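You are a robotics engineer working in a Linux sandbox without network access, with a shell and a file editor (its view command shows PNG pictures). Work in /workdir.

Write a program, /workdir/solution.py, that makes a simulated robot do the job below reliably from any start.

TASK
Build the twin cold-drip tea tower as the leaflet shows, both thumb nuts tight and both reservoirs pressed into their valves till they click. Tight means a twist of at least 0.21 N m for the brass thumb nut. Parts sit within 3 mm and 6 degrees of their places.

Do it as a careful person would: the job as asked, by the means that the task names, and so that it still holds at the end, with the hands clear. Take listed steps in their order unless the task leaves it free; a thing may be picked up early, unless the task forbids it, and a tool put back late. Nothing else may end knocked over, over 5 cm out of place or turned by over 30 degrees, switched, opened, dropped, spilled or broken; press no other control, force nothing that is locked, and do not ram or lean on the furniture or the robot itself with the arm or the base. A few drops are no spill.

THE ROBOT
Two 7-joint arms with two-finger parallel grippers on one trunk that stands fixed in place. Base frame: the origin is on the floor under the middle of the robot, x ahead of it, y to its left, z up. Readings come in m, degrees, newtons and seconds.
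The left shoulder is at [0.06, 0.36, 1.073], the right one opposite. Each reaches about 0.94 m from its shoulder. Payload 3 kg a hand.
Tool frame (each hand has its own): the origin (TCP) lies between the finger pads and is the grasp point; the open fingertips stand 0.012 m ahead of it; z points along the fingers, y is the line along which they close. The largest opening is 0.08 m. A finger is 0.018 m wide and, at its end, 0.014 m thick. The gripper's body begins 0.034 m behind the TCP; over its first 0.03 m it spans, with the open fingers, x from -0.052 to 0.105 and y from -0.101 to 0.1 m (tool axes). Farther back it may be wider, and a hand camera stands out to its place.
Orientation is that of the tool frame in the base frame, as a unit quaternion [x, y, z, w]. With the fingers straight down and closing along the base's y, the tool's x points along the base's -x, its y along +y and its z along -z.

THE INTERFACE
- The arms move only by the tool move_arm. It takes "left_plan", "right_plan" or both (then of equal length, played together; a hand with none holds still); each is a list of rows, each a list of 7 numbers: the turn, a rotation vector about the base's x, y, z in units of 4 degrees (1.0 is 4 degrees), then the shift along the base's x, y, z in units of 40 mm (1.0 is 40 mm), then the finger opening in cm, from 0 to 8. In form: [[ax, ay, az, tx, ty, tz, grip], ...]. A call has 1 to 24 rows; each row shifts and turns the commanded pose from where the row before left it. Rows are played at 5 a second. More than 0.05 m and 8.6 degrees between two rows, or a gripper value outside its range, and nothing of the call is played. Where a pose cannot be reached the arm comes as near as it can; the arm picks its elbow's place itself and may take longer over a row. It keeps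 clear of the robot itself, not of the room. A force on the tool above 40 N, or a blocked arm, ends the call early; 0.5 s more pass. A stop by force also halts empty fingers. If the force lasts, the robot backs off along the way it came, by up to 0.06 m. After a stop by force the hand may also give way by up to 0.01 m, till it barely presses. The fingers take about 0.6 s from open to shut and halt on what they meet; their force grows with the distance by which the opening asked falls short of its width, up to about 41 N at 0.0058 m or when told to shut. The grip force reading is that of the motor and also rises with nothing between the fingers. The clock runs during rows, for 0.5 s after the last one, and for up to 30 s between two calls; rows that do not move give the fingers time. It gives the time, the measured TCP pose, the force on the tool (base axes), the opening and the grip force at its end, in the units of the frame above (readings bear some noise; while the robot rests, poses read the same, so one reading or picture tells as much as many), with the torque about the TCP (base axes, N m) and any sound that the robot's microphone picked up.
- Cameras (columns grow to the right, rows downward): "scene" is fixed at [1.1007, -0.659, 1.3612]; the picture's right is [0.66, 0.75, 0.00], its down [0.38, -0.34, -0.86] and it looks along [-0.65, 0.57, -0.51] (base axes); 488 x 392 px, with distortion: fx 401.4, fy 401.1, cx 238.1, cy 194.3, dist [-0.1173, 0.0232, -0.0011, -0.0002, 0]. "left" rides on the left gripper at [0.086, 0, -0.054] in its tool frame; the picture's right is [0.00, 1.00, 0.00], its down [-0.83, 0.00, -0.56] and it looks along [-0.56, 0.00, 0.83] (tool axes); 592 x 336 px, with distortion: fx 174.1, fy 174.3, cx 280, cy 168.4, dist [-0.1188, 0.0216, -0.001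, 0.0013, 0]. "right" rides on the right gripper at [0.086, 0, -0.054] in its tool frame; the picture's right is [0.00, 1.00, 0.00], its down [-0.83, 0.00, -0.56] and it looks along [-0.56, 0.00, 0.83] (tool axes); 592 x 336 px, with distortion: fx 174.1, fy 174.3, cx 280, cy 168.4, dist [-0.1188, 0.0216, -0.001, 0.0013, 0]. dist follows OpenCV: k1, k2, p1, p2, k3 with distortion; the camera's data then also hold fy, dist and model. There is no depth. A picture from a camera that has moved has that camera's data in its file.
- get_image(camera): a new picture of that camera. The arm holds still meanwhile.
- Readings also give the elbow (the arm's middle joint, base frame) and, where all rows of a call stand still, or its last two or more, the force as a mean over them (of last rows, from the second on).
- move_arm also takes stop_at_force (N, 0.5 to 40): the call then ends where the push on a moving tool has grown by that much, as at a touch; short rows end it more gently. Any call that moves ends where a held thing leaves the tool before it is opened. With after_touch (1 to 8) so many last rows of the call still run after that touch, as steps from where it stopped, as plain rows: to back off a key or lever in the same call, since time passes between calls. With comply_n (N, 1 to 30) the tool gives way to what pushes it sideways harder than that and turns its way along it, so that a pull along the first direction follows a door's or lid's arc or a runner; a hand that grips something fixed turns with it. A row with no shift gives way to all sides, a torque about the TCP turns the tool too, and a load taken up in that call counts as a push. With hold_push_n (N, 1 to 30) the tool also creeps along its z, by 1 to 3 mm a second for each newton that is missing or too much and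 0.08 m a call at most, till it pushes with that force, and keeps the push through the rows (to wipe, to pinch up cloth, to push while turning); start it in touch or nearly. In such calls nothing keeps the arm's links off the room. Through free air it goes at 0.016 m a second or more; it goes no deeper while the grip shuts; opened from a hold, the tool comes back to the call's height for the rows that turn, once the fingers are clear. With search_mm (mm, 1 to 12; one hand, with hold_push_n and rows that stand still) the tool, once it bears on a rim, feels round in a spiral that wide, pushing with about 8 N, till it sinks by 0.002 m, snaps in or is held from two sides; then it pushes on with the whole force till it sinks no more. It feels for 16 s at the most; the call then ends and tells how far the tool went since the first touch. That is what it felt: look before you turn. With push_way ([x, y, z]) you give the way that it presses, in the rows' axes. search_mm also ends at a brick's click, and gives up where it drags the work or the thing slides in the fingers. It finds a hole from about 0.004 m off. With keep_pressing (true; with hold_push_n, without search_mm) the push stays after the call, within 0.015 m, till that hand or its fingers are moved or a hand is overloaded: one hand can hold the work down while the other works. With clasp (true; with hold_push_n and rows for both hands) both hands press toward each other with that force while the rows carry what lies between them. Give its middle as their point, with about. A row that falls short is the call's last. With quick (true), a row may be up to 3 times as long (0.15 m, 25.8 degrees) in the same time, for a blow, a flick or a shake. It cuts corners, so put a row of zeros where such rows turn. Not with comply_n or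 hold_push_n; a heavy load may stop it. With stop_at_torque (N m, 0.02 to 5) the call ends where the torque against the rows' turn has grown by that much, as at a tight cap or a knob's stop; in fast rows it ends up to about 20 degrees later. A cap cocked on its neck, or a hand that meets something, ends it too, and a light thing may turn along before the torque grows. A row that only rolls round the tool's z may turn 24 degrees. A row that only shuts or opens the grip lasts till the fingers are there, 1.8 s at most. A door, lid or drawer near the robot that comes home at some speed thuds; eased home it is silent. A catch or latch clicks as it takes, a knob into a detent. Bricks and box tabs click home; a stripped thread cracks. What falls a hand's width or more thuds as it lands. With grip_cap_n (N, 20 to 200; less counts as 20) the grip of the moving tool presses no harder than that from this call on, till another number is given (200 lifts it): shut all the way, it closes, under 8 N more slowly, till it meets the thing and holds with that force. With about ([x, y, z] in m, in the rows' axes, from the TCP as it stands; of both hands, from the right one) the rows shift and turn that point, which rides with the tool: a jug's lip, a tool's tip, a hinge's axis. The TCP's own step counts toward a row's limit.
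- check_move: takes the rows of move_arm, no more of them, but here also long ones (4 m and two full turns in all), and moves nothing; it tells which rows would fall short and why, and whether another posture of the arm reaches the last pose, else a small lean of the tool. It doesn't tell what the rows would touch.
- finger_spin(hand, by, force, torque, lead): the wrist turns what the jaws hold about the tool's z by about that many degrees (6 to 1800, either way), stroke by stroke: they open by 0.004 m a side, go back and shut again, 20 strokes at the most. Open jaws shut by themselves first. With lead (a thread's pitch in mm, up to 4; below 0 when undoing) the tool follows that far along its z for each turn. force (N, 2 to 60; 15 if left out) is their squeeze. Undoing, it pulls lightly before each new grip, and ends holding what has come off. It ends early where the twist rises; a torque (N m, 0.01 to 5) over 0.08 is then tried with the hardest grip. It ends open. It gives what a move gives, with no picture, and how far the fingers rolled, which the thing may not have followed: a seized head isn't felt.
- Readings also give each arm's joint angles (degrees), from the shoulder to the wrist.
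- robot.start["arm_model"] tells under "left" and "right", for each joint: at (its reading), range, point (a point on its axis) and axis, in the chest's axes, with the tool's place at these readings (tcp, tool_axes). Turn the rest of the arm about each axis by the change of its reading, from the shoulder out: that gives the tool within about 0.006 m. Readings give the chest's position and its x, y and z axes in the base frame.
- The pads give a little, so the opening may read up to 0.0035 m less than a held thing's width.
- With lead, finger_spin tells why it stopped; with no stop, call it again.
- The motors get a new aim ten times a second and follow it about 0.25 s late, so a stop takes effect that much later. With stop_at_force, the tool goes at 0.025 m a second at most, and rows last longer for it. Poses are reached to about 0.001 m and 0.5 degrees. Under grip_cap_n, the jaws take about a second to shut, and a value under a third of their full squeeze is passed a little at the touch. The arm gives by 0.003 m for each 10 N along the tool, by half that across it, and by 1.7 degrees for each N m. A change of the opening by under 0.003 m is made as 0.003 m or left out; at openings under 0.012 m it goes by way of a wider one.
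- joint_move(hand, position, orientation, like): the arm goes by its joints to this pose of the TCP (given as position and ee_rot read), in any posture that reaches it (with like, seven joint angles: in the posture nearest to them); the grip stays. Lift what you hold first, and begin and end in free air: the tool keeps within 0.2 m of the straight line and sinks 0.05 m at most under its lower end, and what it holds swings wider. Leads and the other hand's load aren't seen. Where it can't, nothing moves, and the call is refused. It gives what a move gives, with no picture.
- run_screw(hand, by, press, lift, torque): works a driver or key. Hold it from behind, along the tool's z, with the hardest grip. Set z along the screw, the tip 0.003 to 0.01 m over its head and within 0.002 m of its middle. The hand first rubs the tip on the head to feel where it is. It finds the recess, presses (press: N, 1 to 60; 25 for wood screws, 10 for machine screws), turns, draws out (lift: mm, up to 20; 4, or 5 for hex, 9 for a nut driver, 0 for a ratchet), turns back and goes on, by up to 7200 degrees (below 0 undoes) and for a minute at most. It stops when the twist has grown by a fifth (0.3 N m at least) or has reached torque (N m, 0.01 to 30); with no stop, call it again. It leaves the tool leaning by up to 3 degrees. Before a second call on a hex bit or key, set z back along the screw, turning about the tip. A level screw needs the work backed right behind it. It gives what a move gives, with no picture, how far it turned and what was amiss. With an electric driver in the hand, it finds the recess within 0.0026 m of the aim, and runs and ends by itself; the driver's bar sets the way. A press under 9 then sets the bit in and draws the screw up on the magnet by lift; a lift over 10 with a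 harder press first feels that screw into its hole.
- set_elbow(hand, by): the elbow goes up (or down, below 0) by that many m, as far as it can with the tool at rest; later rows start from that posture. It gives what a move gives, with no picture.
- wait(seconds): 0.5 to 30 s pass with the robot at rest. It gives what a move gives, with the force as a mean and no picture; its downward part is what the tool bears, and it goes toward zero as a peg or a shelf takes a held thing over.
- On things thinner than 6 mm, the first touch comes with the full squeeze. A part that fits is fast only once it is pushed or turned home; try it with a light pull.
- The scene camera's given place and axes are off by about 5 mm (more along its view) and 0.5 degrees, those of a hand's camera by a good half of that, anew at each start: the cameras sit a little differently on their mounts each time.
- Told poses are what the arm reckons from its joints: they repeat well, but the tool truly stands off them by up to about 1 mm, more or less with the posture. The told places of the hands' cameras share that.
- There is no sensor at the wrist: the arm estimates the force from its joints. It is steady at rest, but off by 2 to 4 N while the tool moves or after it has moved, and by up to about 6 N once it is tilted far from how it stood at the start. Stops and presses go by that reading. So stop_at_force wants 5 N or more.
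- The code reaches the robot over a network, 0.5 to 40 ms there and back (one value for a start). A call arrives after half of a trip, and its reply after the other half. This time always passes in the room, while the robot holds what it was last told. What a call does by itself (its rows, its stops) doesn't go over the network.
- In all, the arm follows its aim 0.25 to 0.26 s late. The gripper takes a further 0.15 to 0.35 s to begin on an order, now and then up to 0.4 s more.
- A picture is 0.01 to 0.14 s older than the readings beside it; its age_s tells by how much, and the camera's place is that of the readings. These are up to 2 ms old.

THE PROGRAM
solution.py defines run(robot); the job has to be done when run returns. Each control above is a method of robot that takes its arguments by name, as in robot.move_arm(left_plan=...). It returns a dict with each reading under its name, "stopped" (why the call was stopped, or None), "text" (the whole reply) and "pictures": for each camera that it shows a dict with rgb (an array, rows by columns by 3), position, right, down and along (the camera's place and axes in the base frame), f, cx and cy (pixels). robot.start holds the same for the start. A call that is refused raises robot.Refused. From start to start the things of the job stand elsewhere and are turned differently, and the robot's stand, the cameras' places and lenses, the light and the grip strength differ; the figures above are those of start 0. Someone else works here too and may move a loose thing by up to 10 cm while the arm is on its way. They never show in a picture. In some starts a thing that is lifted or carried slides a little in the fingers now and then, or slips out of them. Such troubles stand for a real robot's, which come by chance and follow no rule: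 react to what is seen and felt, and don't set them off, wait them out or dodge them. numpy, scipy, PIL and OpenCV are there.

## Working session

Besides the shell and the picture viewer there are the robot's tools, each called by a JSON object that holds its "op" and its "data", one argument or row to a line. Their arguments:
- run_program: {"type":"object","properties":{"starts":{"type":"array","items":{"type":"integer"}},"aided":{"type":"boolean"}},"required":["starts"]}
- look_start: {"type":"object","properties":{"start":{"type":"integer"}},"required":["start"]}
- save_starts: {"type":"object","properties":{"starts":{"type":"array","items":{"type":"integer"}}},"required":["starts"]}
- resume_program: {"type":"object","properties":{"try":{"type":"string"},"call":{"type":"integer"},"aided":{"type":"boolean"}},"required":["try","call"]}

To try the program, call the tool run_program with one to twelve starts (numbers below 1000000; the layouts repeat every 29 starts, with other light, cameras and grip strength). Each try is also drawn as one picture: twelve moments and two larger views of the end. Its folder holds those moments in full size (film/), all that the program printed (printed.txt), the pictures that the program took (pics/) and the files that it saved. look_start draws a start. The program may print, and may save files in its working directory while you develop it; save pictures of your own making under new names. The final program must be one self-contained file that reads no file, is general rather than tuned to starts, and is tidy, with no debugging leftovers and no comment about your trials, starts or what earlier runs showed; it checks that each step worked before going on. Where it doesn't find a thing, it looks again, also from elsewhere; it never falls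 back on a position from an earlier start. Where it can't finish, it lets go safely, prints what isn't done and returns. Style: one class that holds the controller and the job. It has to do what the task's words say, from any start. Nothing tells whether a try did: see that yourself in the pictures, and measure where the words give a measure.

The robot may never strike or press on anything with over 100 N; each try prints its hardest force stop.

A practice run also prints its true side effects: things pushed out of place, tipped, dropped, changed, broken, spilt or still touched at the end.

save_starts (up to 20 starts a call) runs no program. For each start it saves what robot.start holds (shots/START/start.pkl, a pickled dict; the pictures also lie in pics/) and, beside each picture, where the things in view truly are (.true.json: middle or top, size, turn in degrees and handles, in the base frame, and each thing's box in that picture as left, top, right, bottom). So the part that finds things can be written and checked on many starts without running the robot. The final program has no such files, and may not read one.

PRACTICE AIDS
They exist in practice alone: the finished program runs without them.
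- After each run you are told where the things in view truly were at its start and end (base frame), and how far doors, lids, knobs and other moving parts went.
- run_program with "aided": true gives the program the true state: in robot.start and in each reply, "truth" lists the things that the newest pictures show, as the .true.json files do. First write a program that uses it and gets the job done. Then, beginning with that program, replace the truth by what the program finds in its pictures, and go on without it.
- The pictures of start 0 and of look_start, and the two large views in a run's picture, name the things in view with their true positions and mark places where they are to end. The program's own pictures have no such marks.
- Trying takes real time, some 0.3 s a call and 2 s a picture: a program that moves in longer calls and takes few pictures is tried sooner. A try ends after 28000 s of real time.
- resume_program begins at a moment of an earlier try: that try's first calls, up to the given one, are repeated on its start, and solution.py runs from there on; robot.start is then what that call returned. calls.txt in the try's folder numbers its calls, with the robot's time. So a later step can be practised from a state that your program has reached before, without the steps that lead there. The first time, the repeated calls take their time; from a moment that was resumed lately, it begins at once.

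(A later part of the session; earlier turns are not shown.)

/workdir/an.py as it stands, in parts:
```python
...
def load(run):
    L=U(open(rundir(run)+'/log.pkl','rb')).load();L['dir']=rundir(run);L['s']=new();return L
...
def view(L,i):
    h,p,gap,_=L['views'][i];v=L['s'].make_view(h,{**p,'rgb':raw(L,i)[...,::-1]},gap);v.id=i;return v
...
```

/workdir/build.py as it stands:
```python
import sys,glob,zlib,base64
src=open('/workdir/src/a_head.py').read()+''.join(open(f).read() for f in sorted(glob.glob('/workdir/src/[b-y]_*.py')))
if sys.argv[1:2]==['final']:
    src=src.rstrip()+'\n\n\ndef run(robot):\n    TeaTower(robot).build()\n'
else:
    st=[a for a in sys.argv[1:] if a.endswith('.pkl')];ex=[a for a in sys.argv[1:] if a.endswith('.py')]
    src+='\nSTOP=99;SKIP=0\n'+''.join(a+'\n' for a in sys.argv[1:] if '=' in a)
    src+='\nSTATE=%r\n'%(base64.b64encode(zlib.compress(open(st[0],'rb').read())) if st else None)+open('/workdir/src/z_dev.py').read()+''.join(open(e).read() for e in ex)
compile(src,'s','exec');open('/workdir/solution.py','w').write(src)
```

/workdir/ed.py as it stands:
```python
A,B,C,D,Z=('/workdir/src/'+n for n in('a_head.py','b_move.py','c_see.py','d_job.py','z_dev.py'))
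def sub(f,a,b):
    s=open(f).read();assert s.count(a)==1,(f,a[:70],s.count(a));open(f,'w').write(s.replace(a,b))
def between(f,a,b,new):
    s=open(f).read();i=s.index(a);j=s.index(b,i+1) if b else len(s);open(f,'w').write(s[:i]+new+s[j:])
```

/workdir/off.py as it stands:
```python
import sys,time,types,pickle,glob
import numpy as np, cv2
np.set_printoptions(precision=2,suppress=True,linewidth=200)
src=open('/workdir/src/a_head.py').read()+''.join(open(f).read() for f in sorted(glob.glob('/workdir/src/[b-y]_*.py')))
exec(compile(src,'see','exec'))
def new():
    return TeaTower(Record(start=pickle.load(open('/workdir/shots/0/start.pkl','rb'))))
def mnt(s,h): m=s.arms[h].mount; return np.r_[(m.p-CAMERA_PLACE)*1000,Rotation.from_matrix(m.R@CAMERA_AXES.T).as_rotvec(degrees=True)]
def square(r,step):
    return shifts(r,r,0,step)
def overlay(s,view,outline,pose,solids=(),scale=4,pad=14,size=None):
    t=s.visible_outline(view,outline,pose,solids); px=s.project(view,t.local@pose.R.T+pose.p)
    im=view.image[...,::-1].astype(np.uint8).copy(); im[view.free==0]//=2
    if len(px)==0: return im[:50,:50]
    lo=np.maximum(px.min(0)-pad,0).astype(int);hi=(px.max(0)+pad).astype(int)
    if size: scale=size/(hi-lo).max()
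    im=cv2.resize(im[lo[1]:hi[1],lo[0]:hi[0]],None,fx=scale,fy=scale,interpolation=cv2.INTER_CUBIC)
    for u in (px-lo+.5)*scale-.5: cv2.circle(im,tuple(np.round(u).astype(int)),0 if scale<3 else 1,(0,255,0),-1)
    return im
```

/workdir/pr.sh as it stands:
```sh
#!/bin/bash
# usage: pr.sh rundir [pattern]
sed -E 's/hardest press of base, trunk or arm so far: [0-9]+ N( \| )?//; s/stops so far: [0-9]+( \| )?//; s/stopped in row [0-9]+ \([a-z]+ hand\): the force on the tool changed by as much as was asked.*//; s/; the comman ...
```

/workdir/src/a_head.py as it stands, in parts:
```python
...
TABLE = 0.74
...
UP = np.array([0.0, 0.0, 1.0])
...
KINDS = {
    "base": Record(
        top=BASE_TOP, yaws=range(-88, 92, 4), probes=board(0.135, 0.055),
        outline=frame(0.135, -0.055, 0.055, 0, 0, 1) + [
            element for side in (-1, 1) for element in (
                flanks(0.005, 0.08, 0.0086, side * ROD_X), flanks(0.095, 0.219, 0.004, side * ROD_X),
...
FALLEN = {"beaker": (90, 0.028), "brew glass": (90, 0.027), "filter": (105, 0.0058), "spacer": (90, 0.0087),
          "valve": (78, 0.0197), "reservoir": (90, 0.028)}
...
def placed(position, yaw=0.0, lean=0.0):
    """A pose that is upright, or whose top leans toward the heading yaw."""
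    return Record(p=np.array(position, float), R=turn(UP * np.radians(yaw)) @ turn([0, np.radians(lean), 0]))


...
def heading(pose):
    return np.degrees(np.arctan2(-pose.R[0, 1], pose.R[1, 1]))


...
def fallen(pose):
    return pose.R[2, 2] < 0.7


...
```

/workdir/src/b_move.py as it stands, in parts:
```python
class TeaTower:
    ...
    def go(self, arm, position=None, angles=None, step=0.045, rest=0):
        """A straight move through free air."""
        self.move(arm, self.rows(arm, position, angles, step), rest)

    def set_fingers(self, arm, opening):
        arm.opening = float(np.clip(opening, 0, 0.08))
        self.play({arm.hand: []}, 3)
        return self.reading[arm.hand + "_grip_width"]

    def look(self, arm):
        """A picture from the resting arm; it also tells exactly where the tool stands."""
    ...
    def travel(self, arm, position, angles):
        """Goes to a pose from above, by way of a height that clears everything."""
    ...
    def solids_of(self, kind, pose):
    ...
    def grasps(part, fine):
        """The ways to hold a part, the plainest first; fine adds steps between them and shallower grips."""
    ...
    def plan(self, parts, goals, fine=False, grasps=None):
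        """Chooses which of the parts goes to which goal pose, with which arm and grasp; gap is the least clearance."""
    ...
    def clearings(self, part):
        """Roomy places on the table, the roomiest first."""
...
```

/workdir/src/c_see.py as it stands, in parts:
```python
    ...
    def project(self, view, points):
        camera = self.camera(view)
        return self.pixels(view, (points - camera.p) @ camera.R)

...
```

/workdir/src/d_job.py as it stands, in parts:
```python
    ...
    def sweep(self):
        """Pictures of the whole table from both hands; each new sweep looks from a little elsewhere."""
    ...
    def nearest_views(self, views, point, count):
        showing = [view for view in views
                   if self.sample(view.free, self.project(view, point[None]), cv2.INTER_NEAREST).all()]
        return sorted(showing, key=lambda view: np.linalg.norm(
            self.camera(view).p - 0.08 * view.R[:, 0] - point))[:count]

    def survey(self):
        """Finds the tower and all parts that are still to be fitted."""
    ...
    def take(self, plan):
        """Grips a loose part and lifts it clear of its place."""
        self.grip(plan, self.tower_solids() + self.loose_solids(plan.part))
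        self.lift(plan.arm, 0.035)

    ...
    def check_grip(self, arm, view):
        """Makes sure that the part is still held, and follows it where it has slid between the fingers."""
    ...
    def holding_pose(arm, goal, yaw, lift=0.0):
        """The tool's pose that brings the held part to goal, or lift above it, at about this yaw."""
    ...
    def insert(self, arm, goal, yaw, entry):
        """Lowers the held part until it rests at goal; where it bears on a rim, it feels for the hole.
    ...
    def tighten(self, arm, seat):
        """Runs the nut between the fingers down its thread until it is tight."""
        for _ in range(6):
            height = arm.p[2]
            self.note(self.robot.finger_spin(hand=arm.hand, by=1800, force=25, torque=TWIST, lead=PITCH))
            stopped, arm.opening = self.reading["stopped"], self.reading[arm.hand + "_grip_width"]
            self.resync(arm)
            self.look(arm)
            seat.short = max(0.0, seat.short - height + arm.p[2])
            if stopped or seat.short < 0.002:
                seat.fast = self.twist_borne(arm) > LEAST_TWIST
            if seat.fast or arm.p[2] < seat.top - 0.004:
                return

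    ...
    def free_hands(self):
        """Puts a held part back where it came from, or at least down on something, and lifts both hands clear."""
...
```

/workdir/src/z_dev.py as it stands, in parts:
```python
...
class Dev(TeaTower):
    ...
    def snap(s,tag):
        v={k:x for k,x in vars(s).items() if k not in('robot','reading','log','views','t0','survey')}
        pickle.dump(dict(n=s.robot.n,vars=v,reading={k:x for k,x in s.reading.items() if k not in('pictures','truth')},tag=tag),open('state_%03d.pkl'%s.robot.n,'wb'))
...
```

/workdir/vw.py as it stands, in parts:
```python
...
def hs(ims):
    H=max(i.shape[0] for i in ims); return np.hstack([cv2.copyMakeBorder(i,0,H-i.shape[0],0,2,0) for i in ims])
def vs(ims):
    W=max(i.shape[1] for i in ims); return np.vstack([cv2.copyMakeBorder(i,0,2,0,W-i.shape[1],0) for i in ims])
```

```bash
cd /workdir; export OMP_NUM_THREADS=1; python - <<'EOF'
from ed import *
sub(D,'if stopped or seat.short < 0.002:','if stopped or height - arm.p[2] < 0.001:')
EOF
cat > ex_topple.py <<'EOF'

def topple(d,kind,rng):
    parts=[p for p in d.loose if p.kind==kind and not fallen(p.pose)]
    lean=62 if kind in('beaker','filter') else 48
    r,_,length=KINDS[kind].solids[-1];beds=[]
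    for place in d.clearings(parts[0])[:6]:
        for yaw in rng.uniform(0,360,4):
            b=placed(place,yaw,lean);low=min(s[8] for s in d.solids_of(kind,b))
            b.p=b.p+UP*(TABLE+0.003-low)+placed(UP,yaw).R[:,0]*length*0.3;beds.append(b)
    P=d.plan(parts,beds,grasps=d.grasps(parts[0],False))
    if P.gap<0.002: print('cannot topple',kind,P.gap);return
    P.spot=beds[P.goal];d.take(P);arm=P.arm
    d.travel(arm,*d.holding_pose(arm,P.spot,P.put_yaw,0.03));d.check_grip(arm,d.look(arm))
    d.go(arm,*d.holding_pose(arm,P.spot,P.put_yaw),step=0.01,rest=2)
    arm.held=None;d.set_fingers(arm,0.08 if KINDS[kind].width>.03 else .05);d.go(arm,arm.p+0.04*UP,step=0.01)
    P.part.pose=placed([*P.spot.p[:2],TABLE+FALLEN[kind][1]],heading(P.spot),FALLEN[kind][0]);d.loose.append(P.part)
def experiment(d,tag):
    d.survey();seed=int(d.tower.p[0]*1e4);rng=np.random.default_rng(seed)
    first=abs(d.tower.p[0]-0.555)<0.004
    for kind in (['beaker','spacer','valve','brew glass'] if first else ['reservoir','filter','brew glass','spacer']):
        try: topple(d,kind,rng)
        except Setback as e: print('Setback',e);d.free_hands();d.survey()
    d.snap(('setback',))
    for _ in range(2): d.sweep()
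    print('TRUTH',[(t['name'],t['centre'],t['tilt']) for t in d.robot.truth])
EOF
python build.py ex_topple.py
```

```text
(no output)
```

{"op": "run_program", "data": {
  "starts": [63,37],
  "aided": true
}}

```text
start 63: the program ran to its end; ended at 175 s after 126 calls; force stops 0; side effects: none; picture: runs/023_start63/film.png
truly, at the start (base frame, m): tower base middle [0.555, -0.097, 0.865], turned 11.0 degrees; tower shelf middle [0.659, 0.147, 0.759], turned -7.0 degrees; glass beaker middle [0.331, -0.228, 0.773], turned 124.0 degrees; amber brew glass middle [0.556, 0.039, 0.791], turned 4.0 degrees; white filter middle [0.508, -0.226, 0.772], turned 127.0 degrees; brass spacer middle [0.626, 0.051, 0.786], turned -4.0 degrees; black drip valve middle [0.466, 0.033, 0.77], turned 4.0 degrees; wooden lid middle [0.445, 0.129, 0.754], turned -64.0 degrees; tower shelf middle [0.67, 0.232, 0.759], turned -7.0 degrees; glass beaker middle [0.765, -0.192, 0.773], turned -77.0 degrees; amber brew glass middle [0.695, 0.05, 0.791], turned -1.0 degrees; white filter middle [0.85, -0.132, 0.772], turned 18.0 degrees; brass spacer middle [0.821, -0.033, 0.786], turned 34.0 degrees; black drip valve middle [0.785, 0.048, 0.77], turned -1.0 degrees; wooden lid middle [0.357, 0.022, 0.754], turned 19.0 degrees; brass thumb nut middle [0.681, -0.223, 0.748], turned -49.0 degrees
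truly, at the end (base frame, m): tower base middle [0.555, -0.097, 0.865], turned 11.0 degrees; tower shelf middle [0.659, 0.147, 0.759], turned -7.0 degrees; glass beaker middle [0.331, -0.228, 0.773], turned 124.0 degrees; amber brew glass middle [0.556, 0.039, 0.791], turned 4.0 degrees; white filter middle [0.508, -0.226, 0.772], turned 127.0 degrees; brass spacer middle [0.858, 0.139, 0.749], turned -71.0 degrees; black drip valve middle [0.868, 0.223, 0.754], turned -174.0 degrees; wooden lid middle [0.445, 0.129, 0.754], turned -64.0 degrees; tower shelf middle [0.67, 0.232, 0.759], turned -7.0 degrees; glass beaker middle [0.765, -0.192, 0.773], turned -77.0 degrees; amber brew glass middle [0.862, 0.044, 0.767], turned 44.0 degrees; white filter middle [0.85, -0.132, 0.772], turned 18.0 degrees; brass spacer middle [0.821, -0.033, 0.786], turned 34.0 degrees; black drip valve middle [0.784, 0.048, 0.77], turned -1.0 degrees; wooden lid middle [0.357, 0.022, 0.754], turned 19.0 degrees; brass thumb nut middle [0.681, -0.223, 0.748], turned -49.0 degrees
92.4->827.4 at 827.5  F [-1.5, -0.5, -2.4] M [0.18, -0.21, 0.06] w33.2
  !TRUTH #69 valve [0.865, 0.222, 0.796] tilt 48 off 1
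     check_grip   #69 p [-0.4  0.5  0. ] d [-0. -0. -0.] [ 0. -0. -0.] q0.74 n63
     check_grip   #69 p [-0.3  0.4 -0.1] d [ 0.2 -0.1 -0.1] [ 0.01 -0.39 -0.  ] q0.78 n67
   grip #69 [-0.4  0.5  0. ] tilt 48.1 w33.2 true-belief [0.5 0.4 0.5] tilt 48
   fingers 80.0 -> 79.7 gf 0.1
TAKE #72 t116 real183 brew glass left [694.  51. 832.] tilt 16 along 0 aside 0 roll 0 yaws -26 -33 gap 4.3 spot [839.  34. 806.]
  !TRUTH #76 valve [0.868, 0.223, 0.754] tilt 67 off 3
     approach.locate #76 p [694.4  50.5 831.6] d [-0.  -0.6 -0.1] [-0. -0. -0.] q0.44 n63
     is_there     #76 p [694.3  50.2 831.6] d [-0.1 -0.2 -0. ] [-0. -0. -0.] q0.49 n66
     approach.locate #78 p [694.   50.7 833.2] d [-0.3  0.2  1.6] [-0. -0.  0.] q0.60 n240
     is_there     #78 p [694.   50.7 833.5] d [-0.1  0.   0.2] [-0.  0.  0.] q0.69 n178
   lower #80 858.3->828.3 at 827.7  F [-1.6, -0.1, 2.2] M [-0.04, -0.03, 0.08] w73.7
     is_there     #81 p [693.9  50.8 833.6] d [-0.1  0.1  0.3] [-0.01  0.02  0.  ] q0.66 n164
   fingers 0.0 -> 53.5 gf 26.5
     grip         #83 p [ 1.8  0.5 -5.2] d [ 0.2  0.5 -0.1] [0.08 0.06 0.02] q0.67 n116
   lower #84 827.9->862.9 at 863.8  F [-2.7, -1.5, 0.1] M [0.13, -0.27, 0.02] w53.5
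  !TRUTH #88 brew glass [0.867, 0.015, 0.808] tilt 48 off 2
     check_grip   #88 p [ 1.8  0.5 -5.2] d [ 0.  0. -0.] [-0.01  0.01 -0.  ] q0.47 n81
     check_grip   #88 p [ 2.   0.5 -5.5] d [ 0.2  0.1 -0.3] [-0.02  0.69 -0.01] q0.54 n89
   grip #88 [ 1.8  0.5 -5.2] tilt 47.8 w53.5 true-belief [-1.2 -0.5  1.4] tilt 48
   fingers 80.0 -> 79.9 gf 0.1
  !TRUTH #96 brew glass [0.862, 0.044, 0.767] tilt 90 off 35
TRUTH [('tower base', [0.555, -0.097, 0.865], 0), ('tower shelf', [0.659, 0.147, 0.759], 0), ('glass beaker', [0.331, -0.228, 0.773], 0), ('amber brew glass', [0.556, 0.039, 0.791], 0), ('white filter', [0.508, -0.226, 0.772], 0), ('brass spacer', [0.858, 0.139, 0.749], 90), ('black drip valve', [0.868, 0.223, 0.754], 67), ('wooden lid', [0.445, 0.129, 0.754], 0), ('tower shelf', [0.67, 0.232, 0.759], 0), ('glass beaker', [0.765, -0.192, 0.773], 0), ('amber brew glass', [0.862, 0.044, 0.767], 90), ('white filter', [0.85, -0.132, 0.772], 0), ('brass spacer', [0.821, -0.033, 0.786], 0), ('black drip valve', [0.784, 0.048, 0.77], 0), ('wooden lid', [0.357, 0.022, 0.754], 0), ('brass thumb nut', [0.681, -0.223, 0.748], 0)]
END #126 t175 real272 filled 0

start 37: the program ran to its end; ended at 228 s after 154 calls; force stops 0; side effects: none; picture: runs/023_start37/film.png
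truly, at the start (base frame, m): tower base middle [0.525, -0.081, 0.865], turned 2.0 degrees; tower shelf middle [0.595, 0.154, 0.759], turned 4.0 degrees; glass beaker middle [0.291, -0.224, 0.773], turned -8.0 degrees; amber brew glass middle [0.498, 0.038, 0.791], turned -11.0 degrees; white filter middle [0.362, -0.203, 0.772], turned -4.0 degrees; brass spacer middle [0.707, -0.159, 0.786], turned -28.0 degrees; black drip valve middle [0.409, 0.055, 0.77], turned -11.0 degrees; wooden lid middle [0.296, 0.159, 0.754], turned 15.0 degrees; tower shelf middle [0.59, 0.24, 0.759], turned 4.0 degrees; glass beaker middle [0.623, -0.217, 0.773], turned -160.0 degrees; amber brew glass middle [0.629, 0.059, 0.791], turned -3.0 degrees; white filter middle [0.823, -0.047, 0.772], turned -132.0 degrees; brass spacer middle [0.782, -0.127, 0.786], turned 0.0 degrees; black drip valve middle [0.719, 0.055, 0.77], turned -3.0 degrees; wooden lid middle [0.272, 0.058, 0.754], turned 112.0 degrees; brass thumb nut middle [0.749, -0.21, 0.748], turned -1.0 degrees
truly, at the end (base frame, m): tower base middle [0.525, -0.081, 0.865], turned 2.0 degrees; tower shelf middle [0.595, 0.154, 0.759], turned 4.0 degrees; glass beaker middle [0.291, -0.224, 0.773], turned -8.0 degrees; amber brew glass middle [0.498, 0.038, 0.791], turned -11.0 degrees; white filter middle [0.844, -0.165, 0.754], turned 66.0 degrees; brass spacer middle [0.341, -0.001, 0.749], turned 11.0 degrees; black drip valve middle [0.409, 0.055, 0.77], turned -11.0 degrees; wooden lid middle [0.296, 0.159, 0.754], turned 15.0 degrees; tower shelf middle [0.59, 0.24, 0.759], turned 4.0 degrees; glass beaker middle [0.623, -0.217, 0.773], turned -160.0 degrees; amber brew glass middle [0.798, 0.07, 0.767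], turned -113.0 degrees; white filter middle [0.823, -0.047, 0.772], turned -132.0 degrees; brass spacer middle [0.782, -0.127, 0.786], turned 0.0 degrees; black drip valve middle [0.718, 0.055, 0.77], turned -3.0 degrees; wooden lid middle [0.272, 0.058, 0.754], turned 112.0 degrees; brass thumb nut middle [0.749, -0.21, 0.748], turned -1.0 degrees
] tilt 48.1 w53.6 true-belief [0.5 0.1 2.2] tilt 48
   fingers 80.0 -> 80.1 gf 0.1
TAKE #96 t158 real254 spacer right [ 706. -158.  831.] tilt -8 along 0 aside 0 roll 0 yaws 61 101 gap 19.6 spot [335.  27. 811.]
  !TRUTH #102 brew glass [0.798, 0.07, 0.767] tilt 90 off 40
     approach.locate #102 p [ 705.8 -157.2  831.6] d [0.  0.5 0.2] [-0.01 -0.01 -0.  ] q0.98 n60
     is_there     #102 p [ 705.8 -157.3  831.8] d [-0.  -0.1  0.1] [-0.01 -0.01 -0.  ] q0.98 n60
     approach.locate #104 p [ 706.  -157.8  832.4] d [ 0.2 -0.6  0.8] [-0.01 -0.01 -0.  ] q0.81 n139
     is_there     #104 p [ 705.9 -158.2  832.7] d [-0.1 -0.3  0.4] [-0.   -0.01  0.  ] q0.90 n100
   lower #106 865.5->835.5 at 834.7  F [0.6, 0.1, 1.8] M [0.04, -0.08, -0.01] w37.8
     is_there     #107 p [ 705.7 -157.9  832.9] d [-0.3 -0.1  0.6] [0.01 0.02 0.  ] q0.89 n135
   fingers 0.0 -> 17.5 gf 30.8
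     grip         #109 p [0.1 0.2 2.2] d [ 0.1  0.2 -0.3] [-0.14  0.03  0.02] q0.89 n108
   lower #110 834.8->869.8 at 869.6  F [0.6, -0.6, -1.8] M [-0.04, 0.07, 0.12] w17.5
   untwist #113 right [38.5, 5.8, 27.8, 105.0, -24.7, 103.2, -32.8] -> [59.6, 5.4, 5.7, 104.8, -23.1, 102.9, -34.5] [0.109, -0.2601, 1.3799]
  !TRUTH #115 spacer [0.342, -0.007, 0.809] tilt 47 off 2
     check_grip   #115 p [0.1 0.1 2.2] d [-0.  -0.1 -0. ] [ 0.01 -0.   -0.  ] q0.79 n91
     check_grip   #115 p [-0.1  0.1  2.3] d [-0.2 -0.1  0.1] [ 0.01 -0.79 -0.  ] q0.87 n103
   grip #115 [0.1 0.2 2.2] tilt 47.9 w17.5 true-belief [ 0.1 -1.2  2. ] tilt 47
   fingers 50.0 -> 49.7 gf 0.0
   untwist #122 right [25.5, -30.0, -28.6, 128.4, -14.0, 78.8, 3.2] -> [-4.2, -26.1, -4.6, 129.1, -2.0, 76.9, -7.8] [-0.0062, -0.3619, 1.393]
  !TRUTH #124 spacer [0.341, -0.001, 0.749] tilt 90 off 17
TRUTH [('tower base', [0.525, -0.081, 0.865], 0), ('tower shelf', [0.595, 0.154, 0.759], 0), ('glass beaker', [0.291, -0.224, 0.773], 0), ('amber brew glass', [0.498, 0.038, 0.791], 0), ('white filter', [0.844, -0.165, 0.754], 106), ('brass spacer', [0.341, -0.001, 0.749], 90), ('black drip valve', [0.409, 0.055, 0.77], 0), ('wooden lid', [0.296, 0.159, 0.754], 0), ('tower shelf', [0.59, 0.24, 0.759], 0), ('glass beaker', [0.623, -0.217, 0.773], 0), ('amber brew glass', [0.798, 0.07, 0.767], 90), ('white filter', [0.823, -0.047, 0.772], 0), ('brass spacer', [0.782, -0.127, 0.786], 0), ('black drip valve', [0.718, 0.055, 0.77], 0), ('wooden lid', [0.272, 0.058, 0.754], 0), ('brass thumb nut', [0.749, -0.21, 0.748], 0)]
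END #154 t227 real360 filled 0
```

```bash
cd /workdir; for r in 023_start63 023_start37; do ./pr.sh $r 'TAKE|Setback|cannot|guarded|!|#[0-9]+ [a-z_]+:' | cut -c1-200; done; cat t_map.py; cat > /tmp/t.py <<'EOF'
import sys;sys.path.insert(0,'/workdir')
from an import *
rows=[]
for run in ('023_start63','023_start37'):
    L=load(run);s=L['s'];looks=[l for l in L['log'] if l['what']=='look' and l['by'] in('sweep','<listcomp>')][-20:-10]
    for l in looks: s.arms[L['views'][l['id']][0]].mount=l['mount']
    V=[view(L,l['id']) for l in looks]
    T={(t['name'],tuple(t['centre'])):t for l in looks for t in L['views'][l['id']][3] if t['tilt']>20}
    for t in T.values():
        print(t);c=np.array(t['centre']);ims=[]
        for v in s.nearest_views(V,c,4):
            u=s.project(v,c[None])[0].astype(int);im=cv2.copyMakeBorder(v.image[...,::-1].astype(np.uint8),50,50,50,50,0)
            ims.append(cv2.resize(im[u[1]+10:u[1]+90,u[0]+10:u[0]+90],None,fx=3,fy=3,interpolation=cv2.INTER_CUBIC))
        rows.append(hs(ims))
cv2.imwrite('/workdir/v/a.png',hs([vs(rows[:3]),vs(rows[3:])]))
EOF
python /tmp/t.py
```

```text
cannot topple beaker 0.00040314584970474465
TAKE #33 t42 real76 spacer left [626.  51. 832.] tilt 0 along 0 aside 0 roll 0 yaws -29 -159 gap 20.4 spot [834. 130. 811.]
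  !TRUTH #38 beaker [0.331, -0.228, 0.773] tilt 0 off 433
  !TRUTH #50 spacer [0.868, 0.143, 0.81] tilt 47 off 1
TAKE #53 t84 real131 valve left [466.  34. 792.] tilt -8 along 0 aside 0 roll 0 yaws 5 -138 gap 6.7 spot [850. 211. 780.]
  !TRUTH #57 spacer [0.858, 0.139, 0.749] tilt 90 off 21
  !TRUTH #69 valve [0.865, 0.222, 0.796] tilt 48 off 1
TAKE #72 t116 real183 brew glass left [694.  51. 832.] tilt 16 along 0 aside 0 roll 0 yaws -26 -33 gap 4.3 spot [839.  34. 806.]
  !TRUTH #76 valve [0.868, 0.223, 0.754] tilt 67 off 3
  !TRUTH #88 brew glass [0.867, 0.015, 0.808] tilt 48 off 2
  !TRUTH #96 brew glass [0.862, 0.044, 0.767] tilt 90 off 35
TAKE #33 t44 real81 reservoir left [320. -82. 822.] tilt 32 along 0 aside 0 roll 0 yaws -104 -3 gap 4.8 spot [776. 161. 809.]
TAKE #54 t88 real144 filter right [ 361. -202.  805.] tilt 0 along 0 aside 0 roll 0 yaws 28 -114 gap 27.1 spot [ 852. -178.  793.]
  !TRUTH #72 filter [0.865, -0.151, 0.809] tilt 62 off 1
TAKE #75 t121 real200 brew glass left [627.  61. 832.] tilt -16 along 0 aside 0 roll 0 yaws -28 -203 gap 4.3 spot [777.  50. 806.]
  !TRUTH #80 filter [0.844, -0.165, 0.754] tilt 106 off 26
  !TRUTH #93 brew glass [0.806, 0.037, 0.807] tilt 48 off 2
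TAKE #96 t158 real254 spacer right [ 706. -158.  831.] tilt -8 along 0 aside 0 roll 0 yaws 61 101 gap 19.6 spot [335.  27. 811.]
  !TRUTH #102 brew glass [0.798, 0.07, 0.767] tilt 90 off 40
  !TRUTH #115 spacer [0.342, -0.007, 0.809] tilt 47 off 2
  !TRUTH #124 spacer [0.341, -0.001, 0.749] tilt 90 off 17
from t_plan import *
def draw(s,title='',extra=()):
    im=np.full((560,640,3),255,np.uint8);f=lambda x,y:(int((x-0.2)*800),int((0.4-y)*800))
    for cols,col in ((s.holders,(150,150,150)),(s.tower_solids(),(0,120,200)),(s.loose_solids(),(0,0,0)),(extra,(0,0,255))):
        for x,y,c,sn,hx,hy,r,top,*_ in cols:
            if hx: cv2.polylines(im,[np.array([f(x+c*a*hx-sn*b*hy,y+sn*a*hx+c*b*hy) for a,b in((1,1),(1,-1),(-1,-1),(-1,1))])],True,col)
            else: cv2.circle(im,f(x,y),int(r*800),col)
    for p in s.loose: cv2.putText(im,p.kind[:4],f(*p.pose.p[:2]),0,0.45,(200,0,0))
    cv2.line(im,f(0.2,s.leaflet.p[1]),f(1,s.leaflet.p[1]),(0,200,0));cv2.putText(im,title,(5,20),0,0.7,(0,0,0))
    return im
if __name__=='__main__':
    I=[draw(setup(int(a)),a) for a in sys.argv[1:]]
    cv2.imwrite('v/a.png',np.vstack([np.hstack(I[:2]),np.hstack(I[2:4])]))
{'name': 'brass spacer', 'centre': [0.858, 0.139, 0.749], 'size': [0.018, 0.017, 0.092], 'yaw': -71.0, 'tilt': 90, 'foot_top_z': [0.737, 0.76]}
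{'name': 'black drip valve', 'centre': [0.868, 0.223, 0.754], 'size': [0.034, 0.034, 0.043], 'yaw': -174.0, 'tilt': 67, 'foot_top_z': [0.725, 0.782]}
{'name': 'amber brew glass', 'centre': [0.862, 0.044, 0.767], 'size': [0.054, 0.054, 0.082], 'yaw': 44.0, 'tilt': 90, 'foot_top_z': [0.731, 0.802]}
{'name': 'white filter', 'centre': [0.844, -0.165, 0.754], 'size': [0.045, 0.045, 0.064], 'yaw': 66.0, 'tilt': 106, 'foot_top_z': [0.724, 0.785]}
{'name': 'brass spacer', 'centre': [0.341, -0.001, 0.749], 'size': [0.018, 0.017, 0.092], 'yaw': 11.0, 'tilt': 90, 'foot_top_z': [0.74, 0.757]}
{'name': 'amber brew glass', 'centre': [0.798, 0.07, 0.767], 'size': [0.054, 0.054, 0.082], 'yaw': -113.0, 'tilt': 90, 'foot_top_z': [0.736, 0.798]}
```

View /workdir/v/a.png

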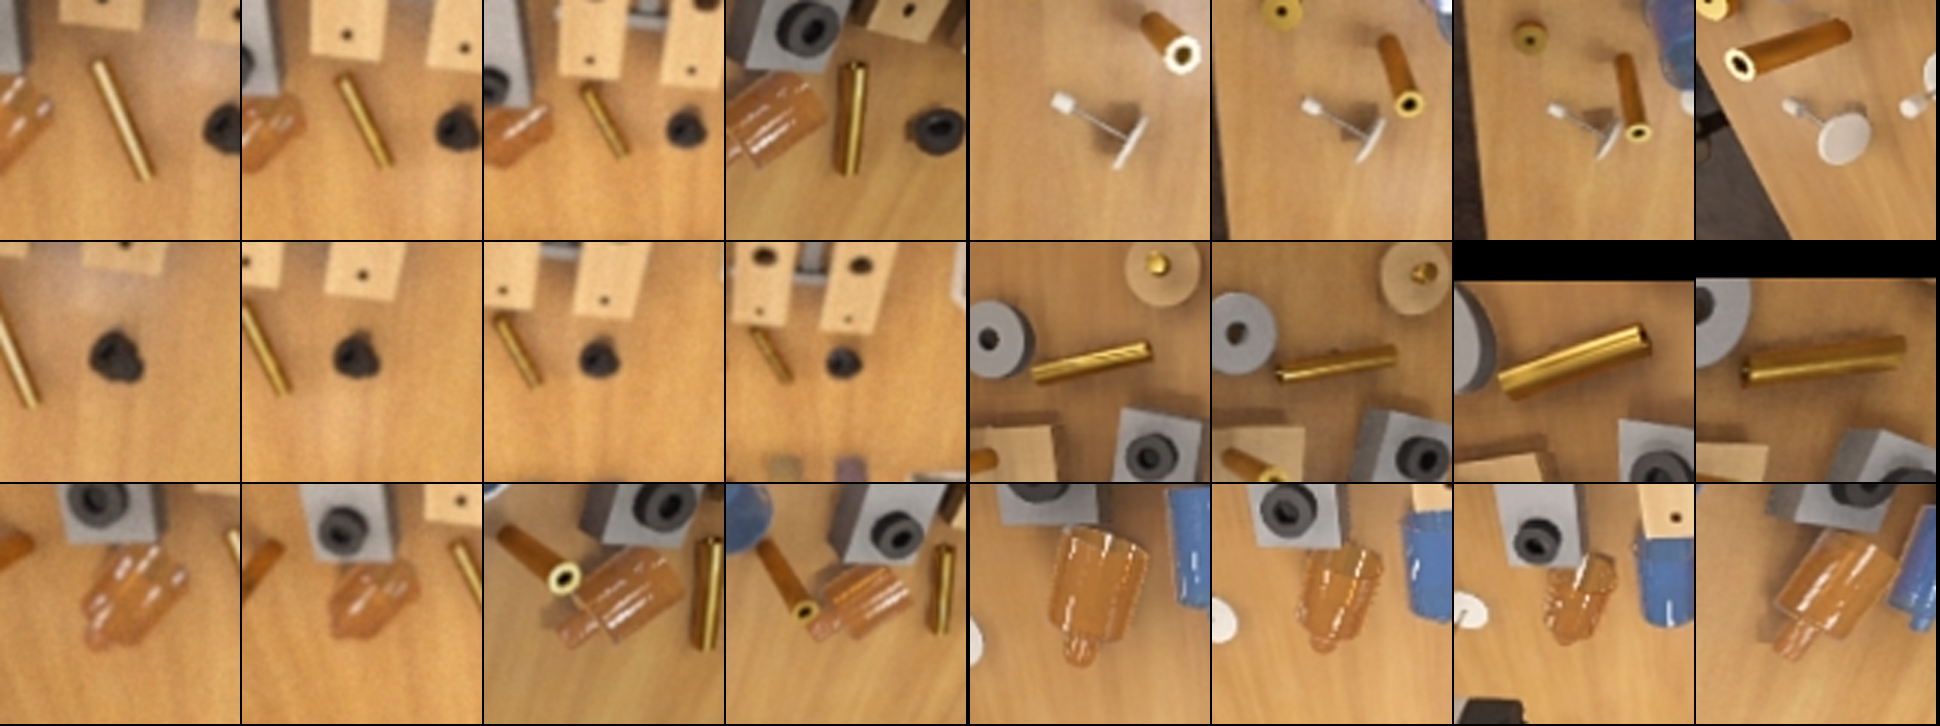

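```bash
cd /workdir; ls; wc -l src/*.py; cat src/a_head.py
```

```text
an.py
build.py
data.py
ed.py
ex_topple.py
fit0.py
fk.py
lib0.py
off.py
pics
pr.sh
runs
shots
solution.py
src
src_v1
src_v2
src_v3
src_v4
start0
t_12.py
t_blk.py
t_c2.py
t_cal.py
t_col.py
t_det.py
t_e2.py
t_elb.py
t_fall.py
t_hand.py
t_lay.py
t_leaf.py
t_map.py
t_opt.py
t_plan.py
t_shelf.py
t_slide.py
truth.py
v
vw.py
  270 src/a_head.py
  497 src/b_move.py
  257 src/c_see.py
  537 src/d_job.py
  122 src/z_dev.py
 1683 total
"""Builds the twin cold-drip tea tower with two arms and their hand cameras.

Parts are found by colour, located by fitting their outlines to the pictures, taken with a grasp that
keeps the arm clear of everything else, and lowered into place under a force guard.
Lengths are in metres, angles in degrees; a part's own frame has its origin in the middle of its top.
"""
from types import SimpleNamespace as Record

import cv2
import numpy as np
from scipy.spatial.transform import Rotation

TABLE = 0.74
BASE_TOP = 0.766
ROD_TOP = 0.99
ROD_STEP = 0.974  # where the threaded studs widen into the rods
ROD_X = 0.112
SEAT_X = 0.042
ELBOW_Y = 0.385  # the wall stands close beside the left shoulder
SAFE_GAP = 0.003
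TIGHT_GAP = 0.001
TWIST = 0.3  # N m; well above the 0.21 asked for, since the reading is noisy
LEAST_TWIST = 0.26
PITCH = 1.25  # mm
MAX_SETBACKS = 8  # in a row, with no part fitted in between
IN_HOLDERS = ("brew glass", "valve", "reservoir")
HANDS = ("left", "right")
PARKED = {"left": np.array([0.47, 0.37, 1.18]), "right": np.array([0.47, -0.43, 1.18])}
UP = np.array([0.0, 0.0, 1.0])
FINGERS_DOWN = np.diag([-1.0, 1.0, -1.0])
CAMERA_AXES = Rotation.from_euler("xyz", [-34.24, 0, 90], degrees=True).as_matrix()
CAMERA_PLACE = np.array([0.0859, 0.0, -0.0543])

# Spheres that cover the wrist and the forearm: outward, back along the forearm, sideways, radius.
LINKS = np.array([(0, 0, -0.012, 0.058), (0, 0, 0.04, 0.058), (0, 0, 0.082, 0.06), (0.045, 0, 0, 0.057),
                  (0, 0.05, 0.085, 0.055), (0, 0.1, 0.075, 0.052), (0, 0.15, 0.05, 0.055)]
                 + [(0, back, 0, 0.063) for back in np.arange(0.08, 0.4, 0.04)])

# Mean and spread of log brightness, log red/green and log blue/green, all relative to the table.
COLOURS = {
    "table": ((-0.08, 0.01, 0.0), (0.26, 0.045, 0.055)),
    "wood": ((0.18, -0.085, 0.115), (0.15, 0.035, 0.045)),
    "amber": ((-0.36, 0.09, -0.1), (0.16, 0.06, 0.09)),
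    "black": ((-1.2, -0.23, 0.42), (0.35, 0.08, 0.10)),
    "grey": ((-0.1, -0.24, 0.42), (0.22, 0.05, 0.06)),
    "white": ((0.38, -0.235, 0.39), (0.14, 0.05, 0.07)),
    "glass": ((-0.11, -0.11, 0.245), (0.13, 0.04, 0.06)),
    "gold": ((0.1, -0.05, -0.29), (0.4, 0.09, 0.10)),
    "bronze": ((-0.6, 0.24, -0.58), (0.22, 0.09, 0.18)),
    "blue": ((-0.6, -0.4, 0.85), (0.35, 0.25, 0.22)),
}


# Outline elements. shade is +1 where the part is brighter than what lies beyond the edge, -1 where darker.
def ring(z, r, x=0.0, half="all", shade=0):
    return Record(form="ring", at=np.array([x, 0, z]), r=r, half=half, shade=shade)


def flanks(z0, z1, r, x=0.0, shade=0):
    return Record(form="flanks", at=np.array([x, 0, z0]), height=z1 - z0, r=r, shade=shade)


def frame(hx, y0, y1, z0, z1, shade=0):
    corners = np.array([[-hx, y0, z0], [hx, y0, z0], [hx, y1, z1], [-hx, y1, z1]])
    at = corners.mean(0)
    return [Record(form="line", at=at, a=corners[i - 1] - at, b=corners[i] - at, shade=shade) for i in range(4)]


def moved(outline, x, z):
    return [Record(**{**vars(element), "at": element.at + (x, 0, z)}) for element in outline]


# Colour probes: the share of these points at height z that has (or, if not wanted, lacks) the colours.
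def disc(colours, z, r0, r1, wanted=True):
    points = np.mgrid[-r1:r1 + 1e-6:0.001, -r1:r1 + 1e-6:0.001].reshape(2, -1).T
    radius = np.hypot(*points.T)
    return Record(colours=colours, z=z, points=points[(radius >= r0) & (radius <= r1)], wanted=wanted)


def strip(colours, z, x0, x1, y0, y1, wanted=True):
    points = np.mgrid[x0:x1:0.001, y0:y1:0.001].reshape(2, -1).T
    return Record(colours=colours, z=z, points=points, wanted=wanted)


def board(hx, hy):
    return [strip("wood", -0.002, -hx + 0.004, hx - 0.004, -hy + 0.003, hy - 0.003),
            strip("wood", -0.002, -hx, hx, hy + 0.004, hy + 0.012, False),
            strip("wood", -0.002, -hx, hx, -hy - 0.012, -hy - 0.004, False),
            strip("wood", -0.002, hx + 0.004, hx + 0.014, -hy, hy, False),
            strip("wood", -0.002, -hx - 0.014, -hx - 0.004, -hy, hy, False)]


SHEET = 0.307 * np.array([np.sin(np.radians(30)), np.cos(np.radians(30))])

# top: height of a part's top as it is laid out; solids: (radius, depth of top, depth of bottom).
KINDS = {
    "base": Record(
        top=BASE_TOP, yaws=range(-88, 92, 4), probes=board(0.135, 0.055),
        outline=frame(0.135, -0.055, 0.055, 0, 0, 1) + [
            element for side in (-1, 1) for element in (
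                flanks(0.005, 0.08, 0.0086, side * ROD_X), flanks(0.095, 0.219, 0.004, side * ROD_X),
                ring(0, 0.0293, side * SEAT_X, "near"))]),
    "leaflet": Record(
        top=TABLE, yaws=range(-12, 13, 2),
        probes=[strip("white grey", 0, -0.205, 0.205, 0.001, 0.007),
                strip("white grey", 0, -0.205, 0.205, -0.01, -0.002, False)] + [
                    strip("white grey", 0.05, x - 0.006, x + 0.006, 0.02, 0.036, abs(x) < 0.212)
                    for x in (-0.222, -0.204, 0.204, 0.222)],
        outline=frame(0.212, 0.0025, SHEET[0], 0.0043, SHEET[1], 1)),
    "beaker": Record(
        top=0.806, width=0.056, depth=0.01, probes=[disc("glass", -0.045, 0, 0.02), disc("glass", -0.064, 0, 0.024)],
        solids=[(0.028, 0, 0.066)],
        outline=[ring(0, 0.028), ring(0, 0.0255), flanks(-0.062, -0.004, 0.028), ring(-0.066, 0.028, half="near")]),
    "shelf": Record(
        top=0.767, width=0.052, depth=0.003, yaws=range(-88, 92, 4), probes=board(0.13, 0.026), solids=[(0.0, 0, 0.015)],
        outline=frame(0.13, -0.026, 0.026, 0, 0) + [
            ring(0, r, side * x) for side in (-1, 1) for x, r in ((SEAT_X, 0.0119), (ROD_X, 0.0046))]),
    "brew glass": Record(
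        top=0.832, width=0.054, depth=0.01, probes=[disc("amber bronze", -0.012, 0, 0.02), disc("amber bronze", -0.04, 0, 0.02),
                           disc("grey", -0.055, 0.024, 0.04)],
        solids=[(0.027, 0, 0.055), (0.011, 0.055, 0.082)],
        outline=[ring(0, 0.027), ring(0, 0.0242), flanks(-0.052, -0.004, 0.0265), ring(-0.055, 0.026, half="near")]),
    "filter": Record(
        top=0.804, width=0.012, depth=0.001, probes=[disc("white", -0.061, 0.005, 0.019), disc("white", -0.061, 0.027, 0.033, False)],
        solids=[(0.006, 0, 0.014), (0.002, 0.014, 0.061), (0.0225, 0.061, 0.064)],
        outline=[ring(-0.061, 0.0225, half="far", shade=1), ring(-0.063, 0.0225, half="near", shade=1),
                 ring(0, 0.006, half="far"), flanks(-0.013, -0.002, 0.006), ring(-0.014, 0.006, half="near")]),
    "spacer": Record(
        top=0.832, width=0.0174, depth=0.001, probes=[disc("bronze", -0.075, 0, 0.005), disc("bronze", -0.045, 0, 0.005),
                           disc("bronze gold", -0.015, 0, 0.005), disc("bronze", 0.03, 0, 0.005, False)],
        solids=[(0.0087, 0, 0.092)],
        outline=[ring(0, 0.0087), ring(0, 0.0047, shade=-1), flanks(-0.09, -0.003, 0.0087),
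                 ring(-0.092, 0.0087, half="near")]),
    "nut": Record(
        top=0.757, width=0.029, depth=0.004, probes=[disc("gold", 0, 0.006, 0.013), disc("gold", 0, 0.019, 0.025, False)],
        solids=[(0.015, 0, 0.011), (0.009, 0.011, 0.017)],
        outline=[ring(0, 0.0145), ring(0, 0.004, shade=-1), ring(-0.011, 0.0145, half="near")]),
    "valve": Record(
        top=0.792, width=0.034, depth=0.004, probes=[disc("black", 0, 0, 0.015), disc("black", 0, 0.022, 0.028, False)],
        solids=[(0.017, 0, 0.015), (0.011, 0.015, 0.043)],
        outline=[ring(0, 0.017, half="far"), ring(0, 0.007, shade=-1), flanks(-0.014, -0.001, 0.017),
                 ring(-0.015, 0.017, half="near")]),
    "reservoir": Record(
        top=0.824, width=0.056, depth=0.012, probes=[disc("blue", -0.012, 0, 0.022), disc("blue", -0.05, 0, 0.022)],
        solids=[(0.028, 0, 0.067), (0.0065, 0.067, 0.081)],
        outline=[ring(0, 0.028), ring(0, 0.0252), flanks(-0.063, -0.004, 0.0275), ring(-0.067, 0.027, half="near")]),
    "lid": Record(
        top=0.768, width=0.015, depth=0.003, probes=[disc("wood", -0.014, 0.012, 0.026), disc("wood", -0.014, 0.034, 0.04, False),
                           disc("gold bronze", -0.004, 0, 0.006)],
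        solids=[(0.0075, 0, 0.014), (0.029, 0.014, 0.02), (0.024, 0.02, 0.028)],
        outline=[ring(-0.014, 0.029), ring(-0.02, 0.029, half="near"), ring(0, 0.0075, half="far"),
                 flanks(-0.013, -0.002, 0.0075), ring(-0.014, 0.0075, half="near")]),
}

# How the parts that can fall over come to lie: the lean of their axis and the height of their origin.
FALLEN = {"beaker": (90, 0.028), "brew glass": (90, 0.027), "filter": (105, 0.0058), "spacer": (90, 0.0087),
          "valve": (78, 0.0197), "reservoir": (90, 0.028)}


def turn(vector):
    """The rotation matrix of a rotation vector in radians."""
    return cv2.Rodrigues(np.asarray(vector, float))[0]


def placed(position, yaw=0.0, lean=0.0):
    """A pose that is upright, or whose top leans toward the heading yaw."""
    return Record(p=np.array(position, float), R=turn(UP * np.radians(yaw)) @ turn([0, np.radians(lean), 0]))


def carried(tool, grip):
    """The pose of a part in the room, given its pose in the tool's frame."""
    return Record(p=tool.p + tool.R @ grip.p, R=tool.R @ grip.R)


def heading(pose):
    return np.degrees(np.arctan2(-pose.R[0, 1], pose.R[1, 1]))


def lean_toward(pose, yaw):
    return np.degrees(np.arctan2(pose.R[:2, 2] @ (np.cos(np.radians(yaw)), np.sin(np.radians(yaw))), pose.R[2, 2]))


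def fallen(pose):
    return pose.R[2, 2] < 0.7


def settled(pose):
    """A fitted pose made exactly upright or, for a fallen part, rid of any turn about its own axis."""
    if not fallen(pose):
        return placed(pose.p, heading(pose))
    yaw = np.degrees(np.arctan2(pose.R[1, 2], pose.R[0, 2]))
    return placed(pose.p, yaw, lean_toward(pose, yaw))


def outline_of(kind, pose):
    """A part's outline as seen from above, which for a fallen one is from its side."""
    if not fallen(pose):
        return KINDS[kind].outline
    return [element for r, top, bottom in KINDS[kind].solids
            for element in (flanks(-bottom, -top, r), ring(-top, r, half="top"), ring(-bottom, r, half="bottom"))]


def attitude(angles):
    """The tool's axes for a yaw, a tilt about the closing line and a roll, all from fingers down."""
    return Rotation.from_euler("ZYX", angles, degrees=True).as_matrix() @ FINGERS_DOWN


def angles_of(axes, near_yaw):
    yaw, tilt, roll = Rotation.from_matrix(axes @ FINGERS_DOWN).as_euler("ZYX", degrees=True)
    return np.array([near_yaw + (yaw - near_yaw + 180) % 360 - 180, tilt, roll])


def pad_reach(tilt):
    """How far below its middle a finger's square pad reaches at this tilt."""
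    return 0.009 * (abs(np.cos(np.radians(tilt))) + abs(np.sin(np.radians(tilt))))


def shifts(x, y, z, step, turns=((0, 0, 0),), lever=(0, 0, 0)):
    """A grid of shifts that reaches this far to either side, each with every one of the turns (rotation vectors).

    The turns are about a pivot, from which lever leads to the part's origin.
    """
    ranges = [np.arange(-round(r / step), round(r / step) + 1) * step for r in (x, y, z)]
    grid = np.stack(np.meshgrid(*ranges, [0], [0], [0]), -1).reshape(-1, 6)
    return np.vstack([grid + np.r_[turn(vector) @ lever - lever, vector] for vector in np.radians(turns)])


def column(centre, top, radius=0.0, half=(0.0, 0.0), yaw=0.0, bottom=0.0, slope=0.0):
    """An upright box with rounded corners, which also serves as a cylinder; its top may rise along its y."""
    return [centre[0], centre[1], np.cos(np.radians(yaw)), np.sin(np.radians(yaw)), *half, radius, top, bottom, slope]


def distances(points, columns, hollow_below=False):
    """Signed distance of each point from each column; unless hollow_below, they reach down to the floor."""
    cx, cy, c, s, hx, hy, radius, top, bottom, slope = np.array(columns, np.float32).T
    x, y, z = np.moveaxis(points.astype(np.float32), -1, 0)[..., None]
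    across = c * (y - cy) - s * (x - cx)
    u, v = np.abs(c * (x - cx) + s * (y - cy)) - hx, np.abs(across) - hy
    side = np.hypot(np.maximum(u, 0), np.maximum(v, 0)) + np.minimum(np.maximum(u, v), 0) - radius
    high = (z - top - slope * across) / np.hypot(1, slope)
    if hollow_below:
        high = np.maximum(high, bottom - z)
    return np.hypot(np.maximum(side, 0), np.maximum(high, 0)) + np.minimum(np.maximum(side, high), 0)


def beads(xs, ys, zs, radius):
    """Spheres (x, y, z, radius) on a grid."""
    return np.stack(np.meshgrid(xs, ys, zs, [radius]), -1).reshape(-1, 4)


# Seats on the tower in the leaflet's order: the part, its places along the tower, the height of its top when
# home, how far above that it meets its hole or rod, how far above it comes to rest, and what it is lined up with.
STEPS = [
    ("beaker", (-SEAT_X, SEAT_X), 0.827, 0.005, 0.0, "base"),
    ("shelf", (0.0,), 0.8665, 0.139, 0.0, "rods"),
    ("brew glass", (-SEAT_X, SEAT_X), 0.923, 0.026, 0.0, "shelf"),
    ("filter", (-SEAT_X, SEAT_X), 0.936, 0.051, 0.0, "brew glass"),
    ("spacer", (-ROD_X, ROD_X), 0.959, 0.124, 0.0, "rod"),
    ("shelf", (0.0,), 0.9735, 0.032, 0.0, "rods"),
    ("nut", (-ROD_X, ROD_X), 0.9905, 0.017, 0.009, "rod"),
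    ("valve", (-SEAT_X, SEAT_X), 0.9885, 0.028, 0.0, "shelf"),
    ("reservoir", (-SEAT_X, SEAT_X), 1.0555, 0.014, 0.001, "valve"),
    ("lid", (-SEAT_X, SEAT_X), 1.0755, 0.008, 0.0, "reservoir"),
]


class Setback(Exception):
    """A step did not work; the message says what was seen or felt."""
```

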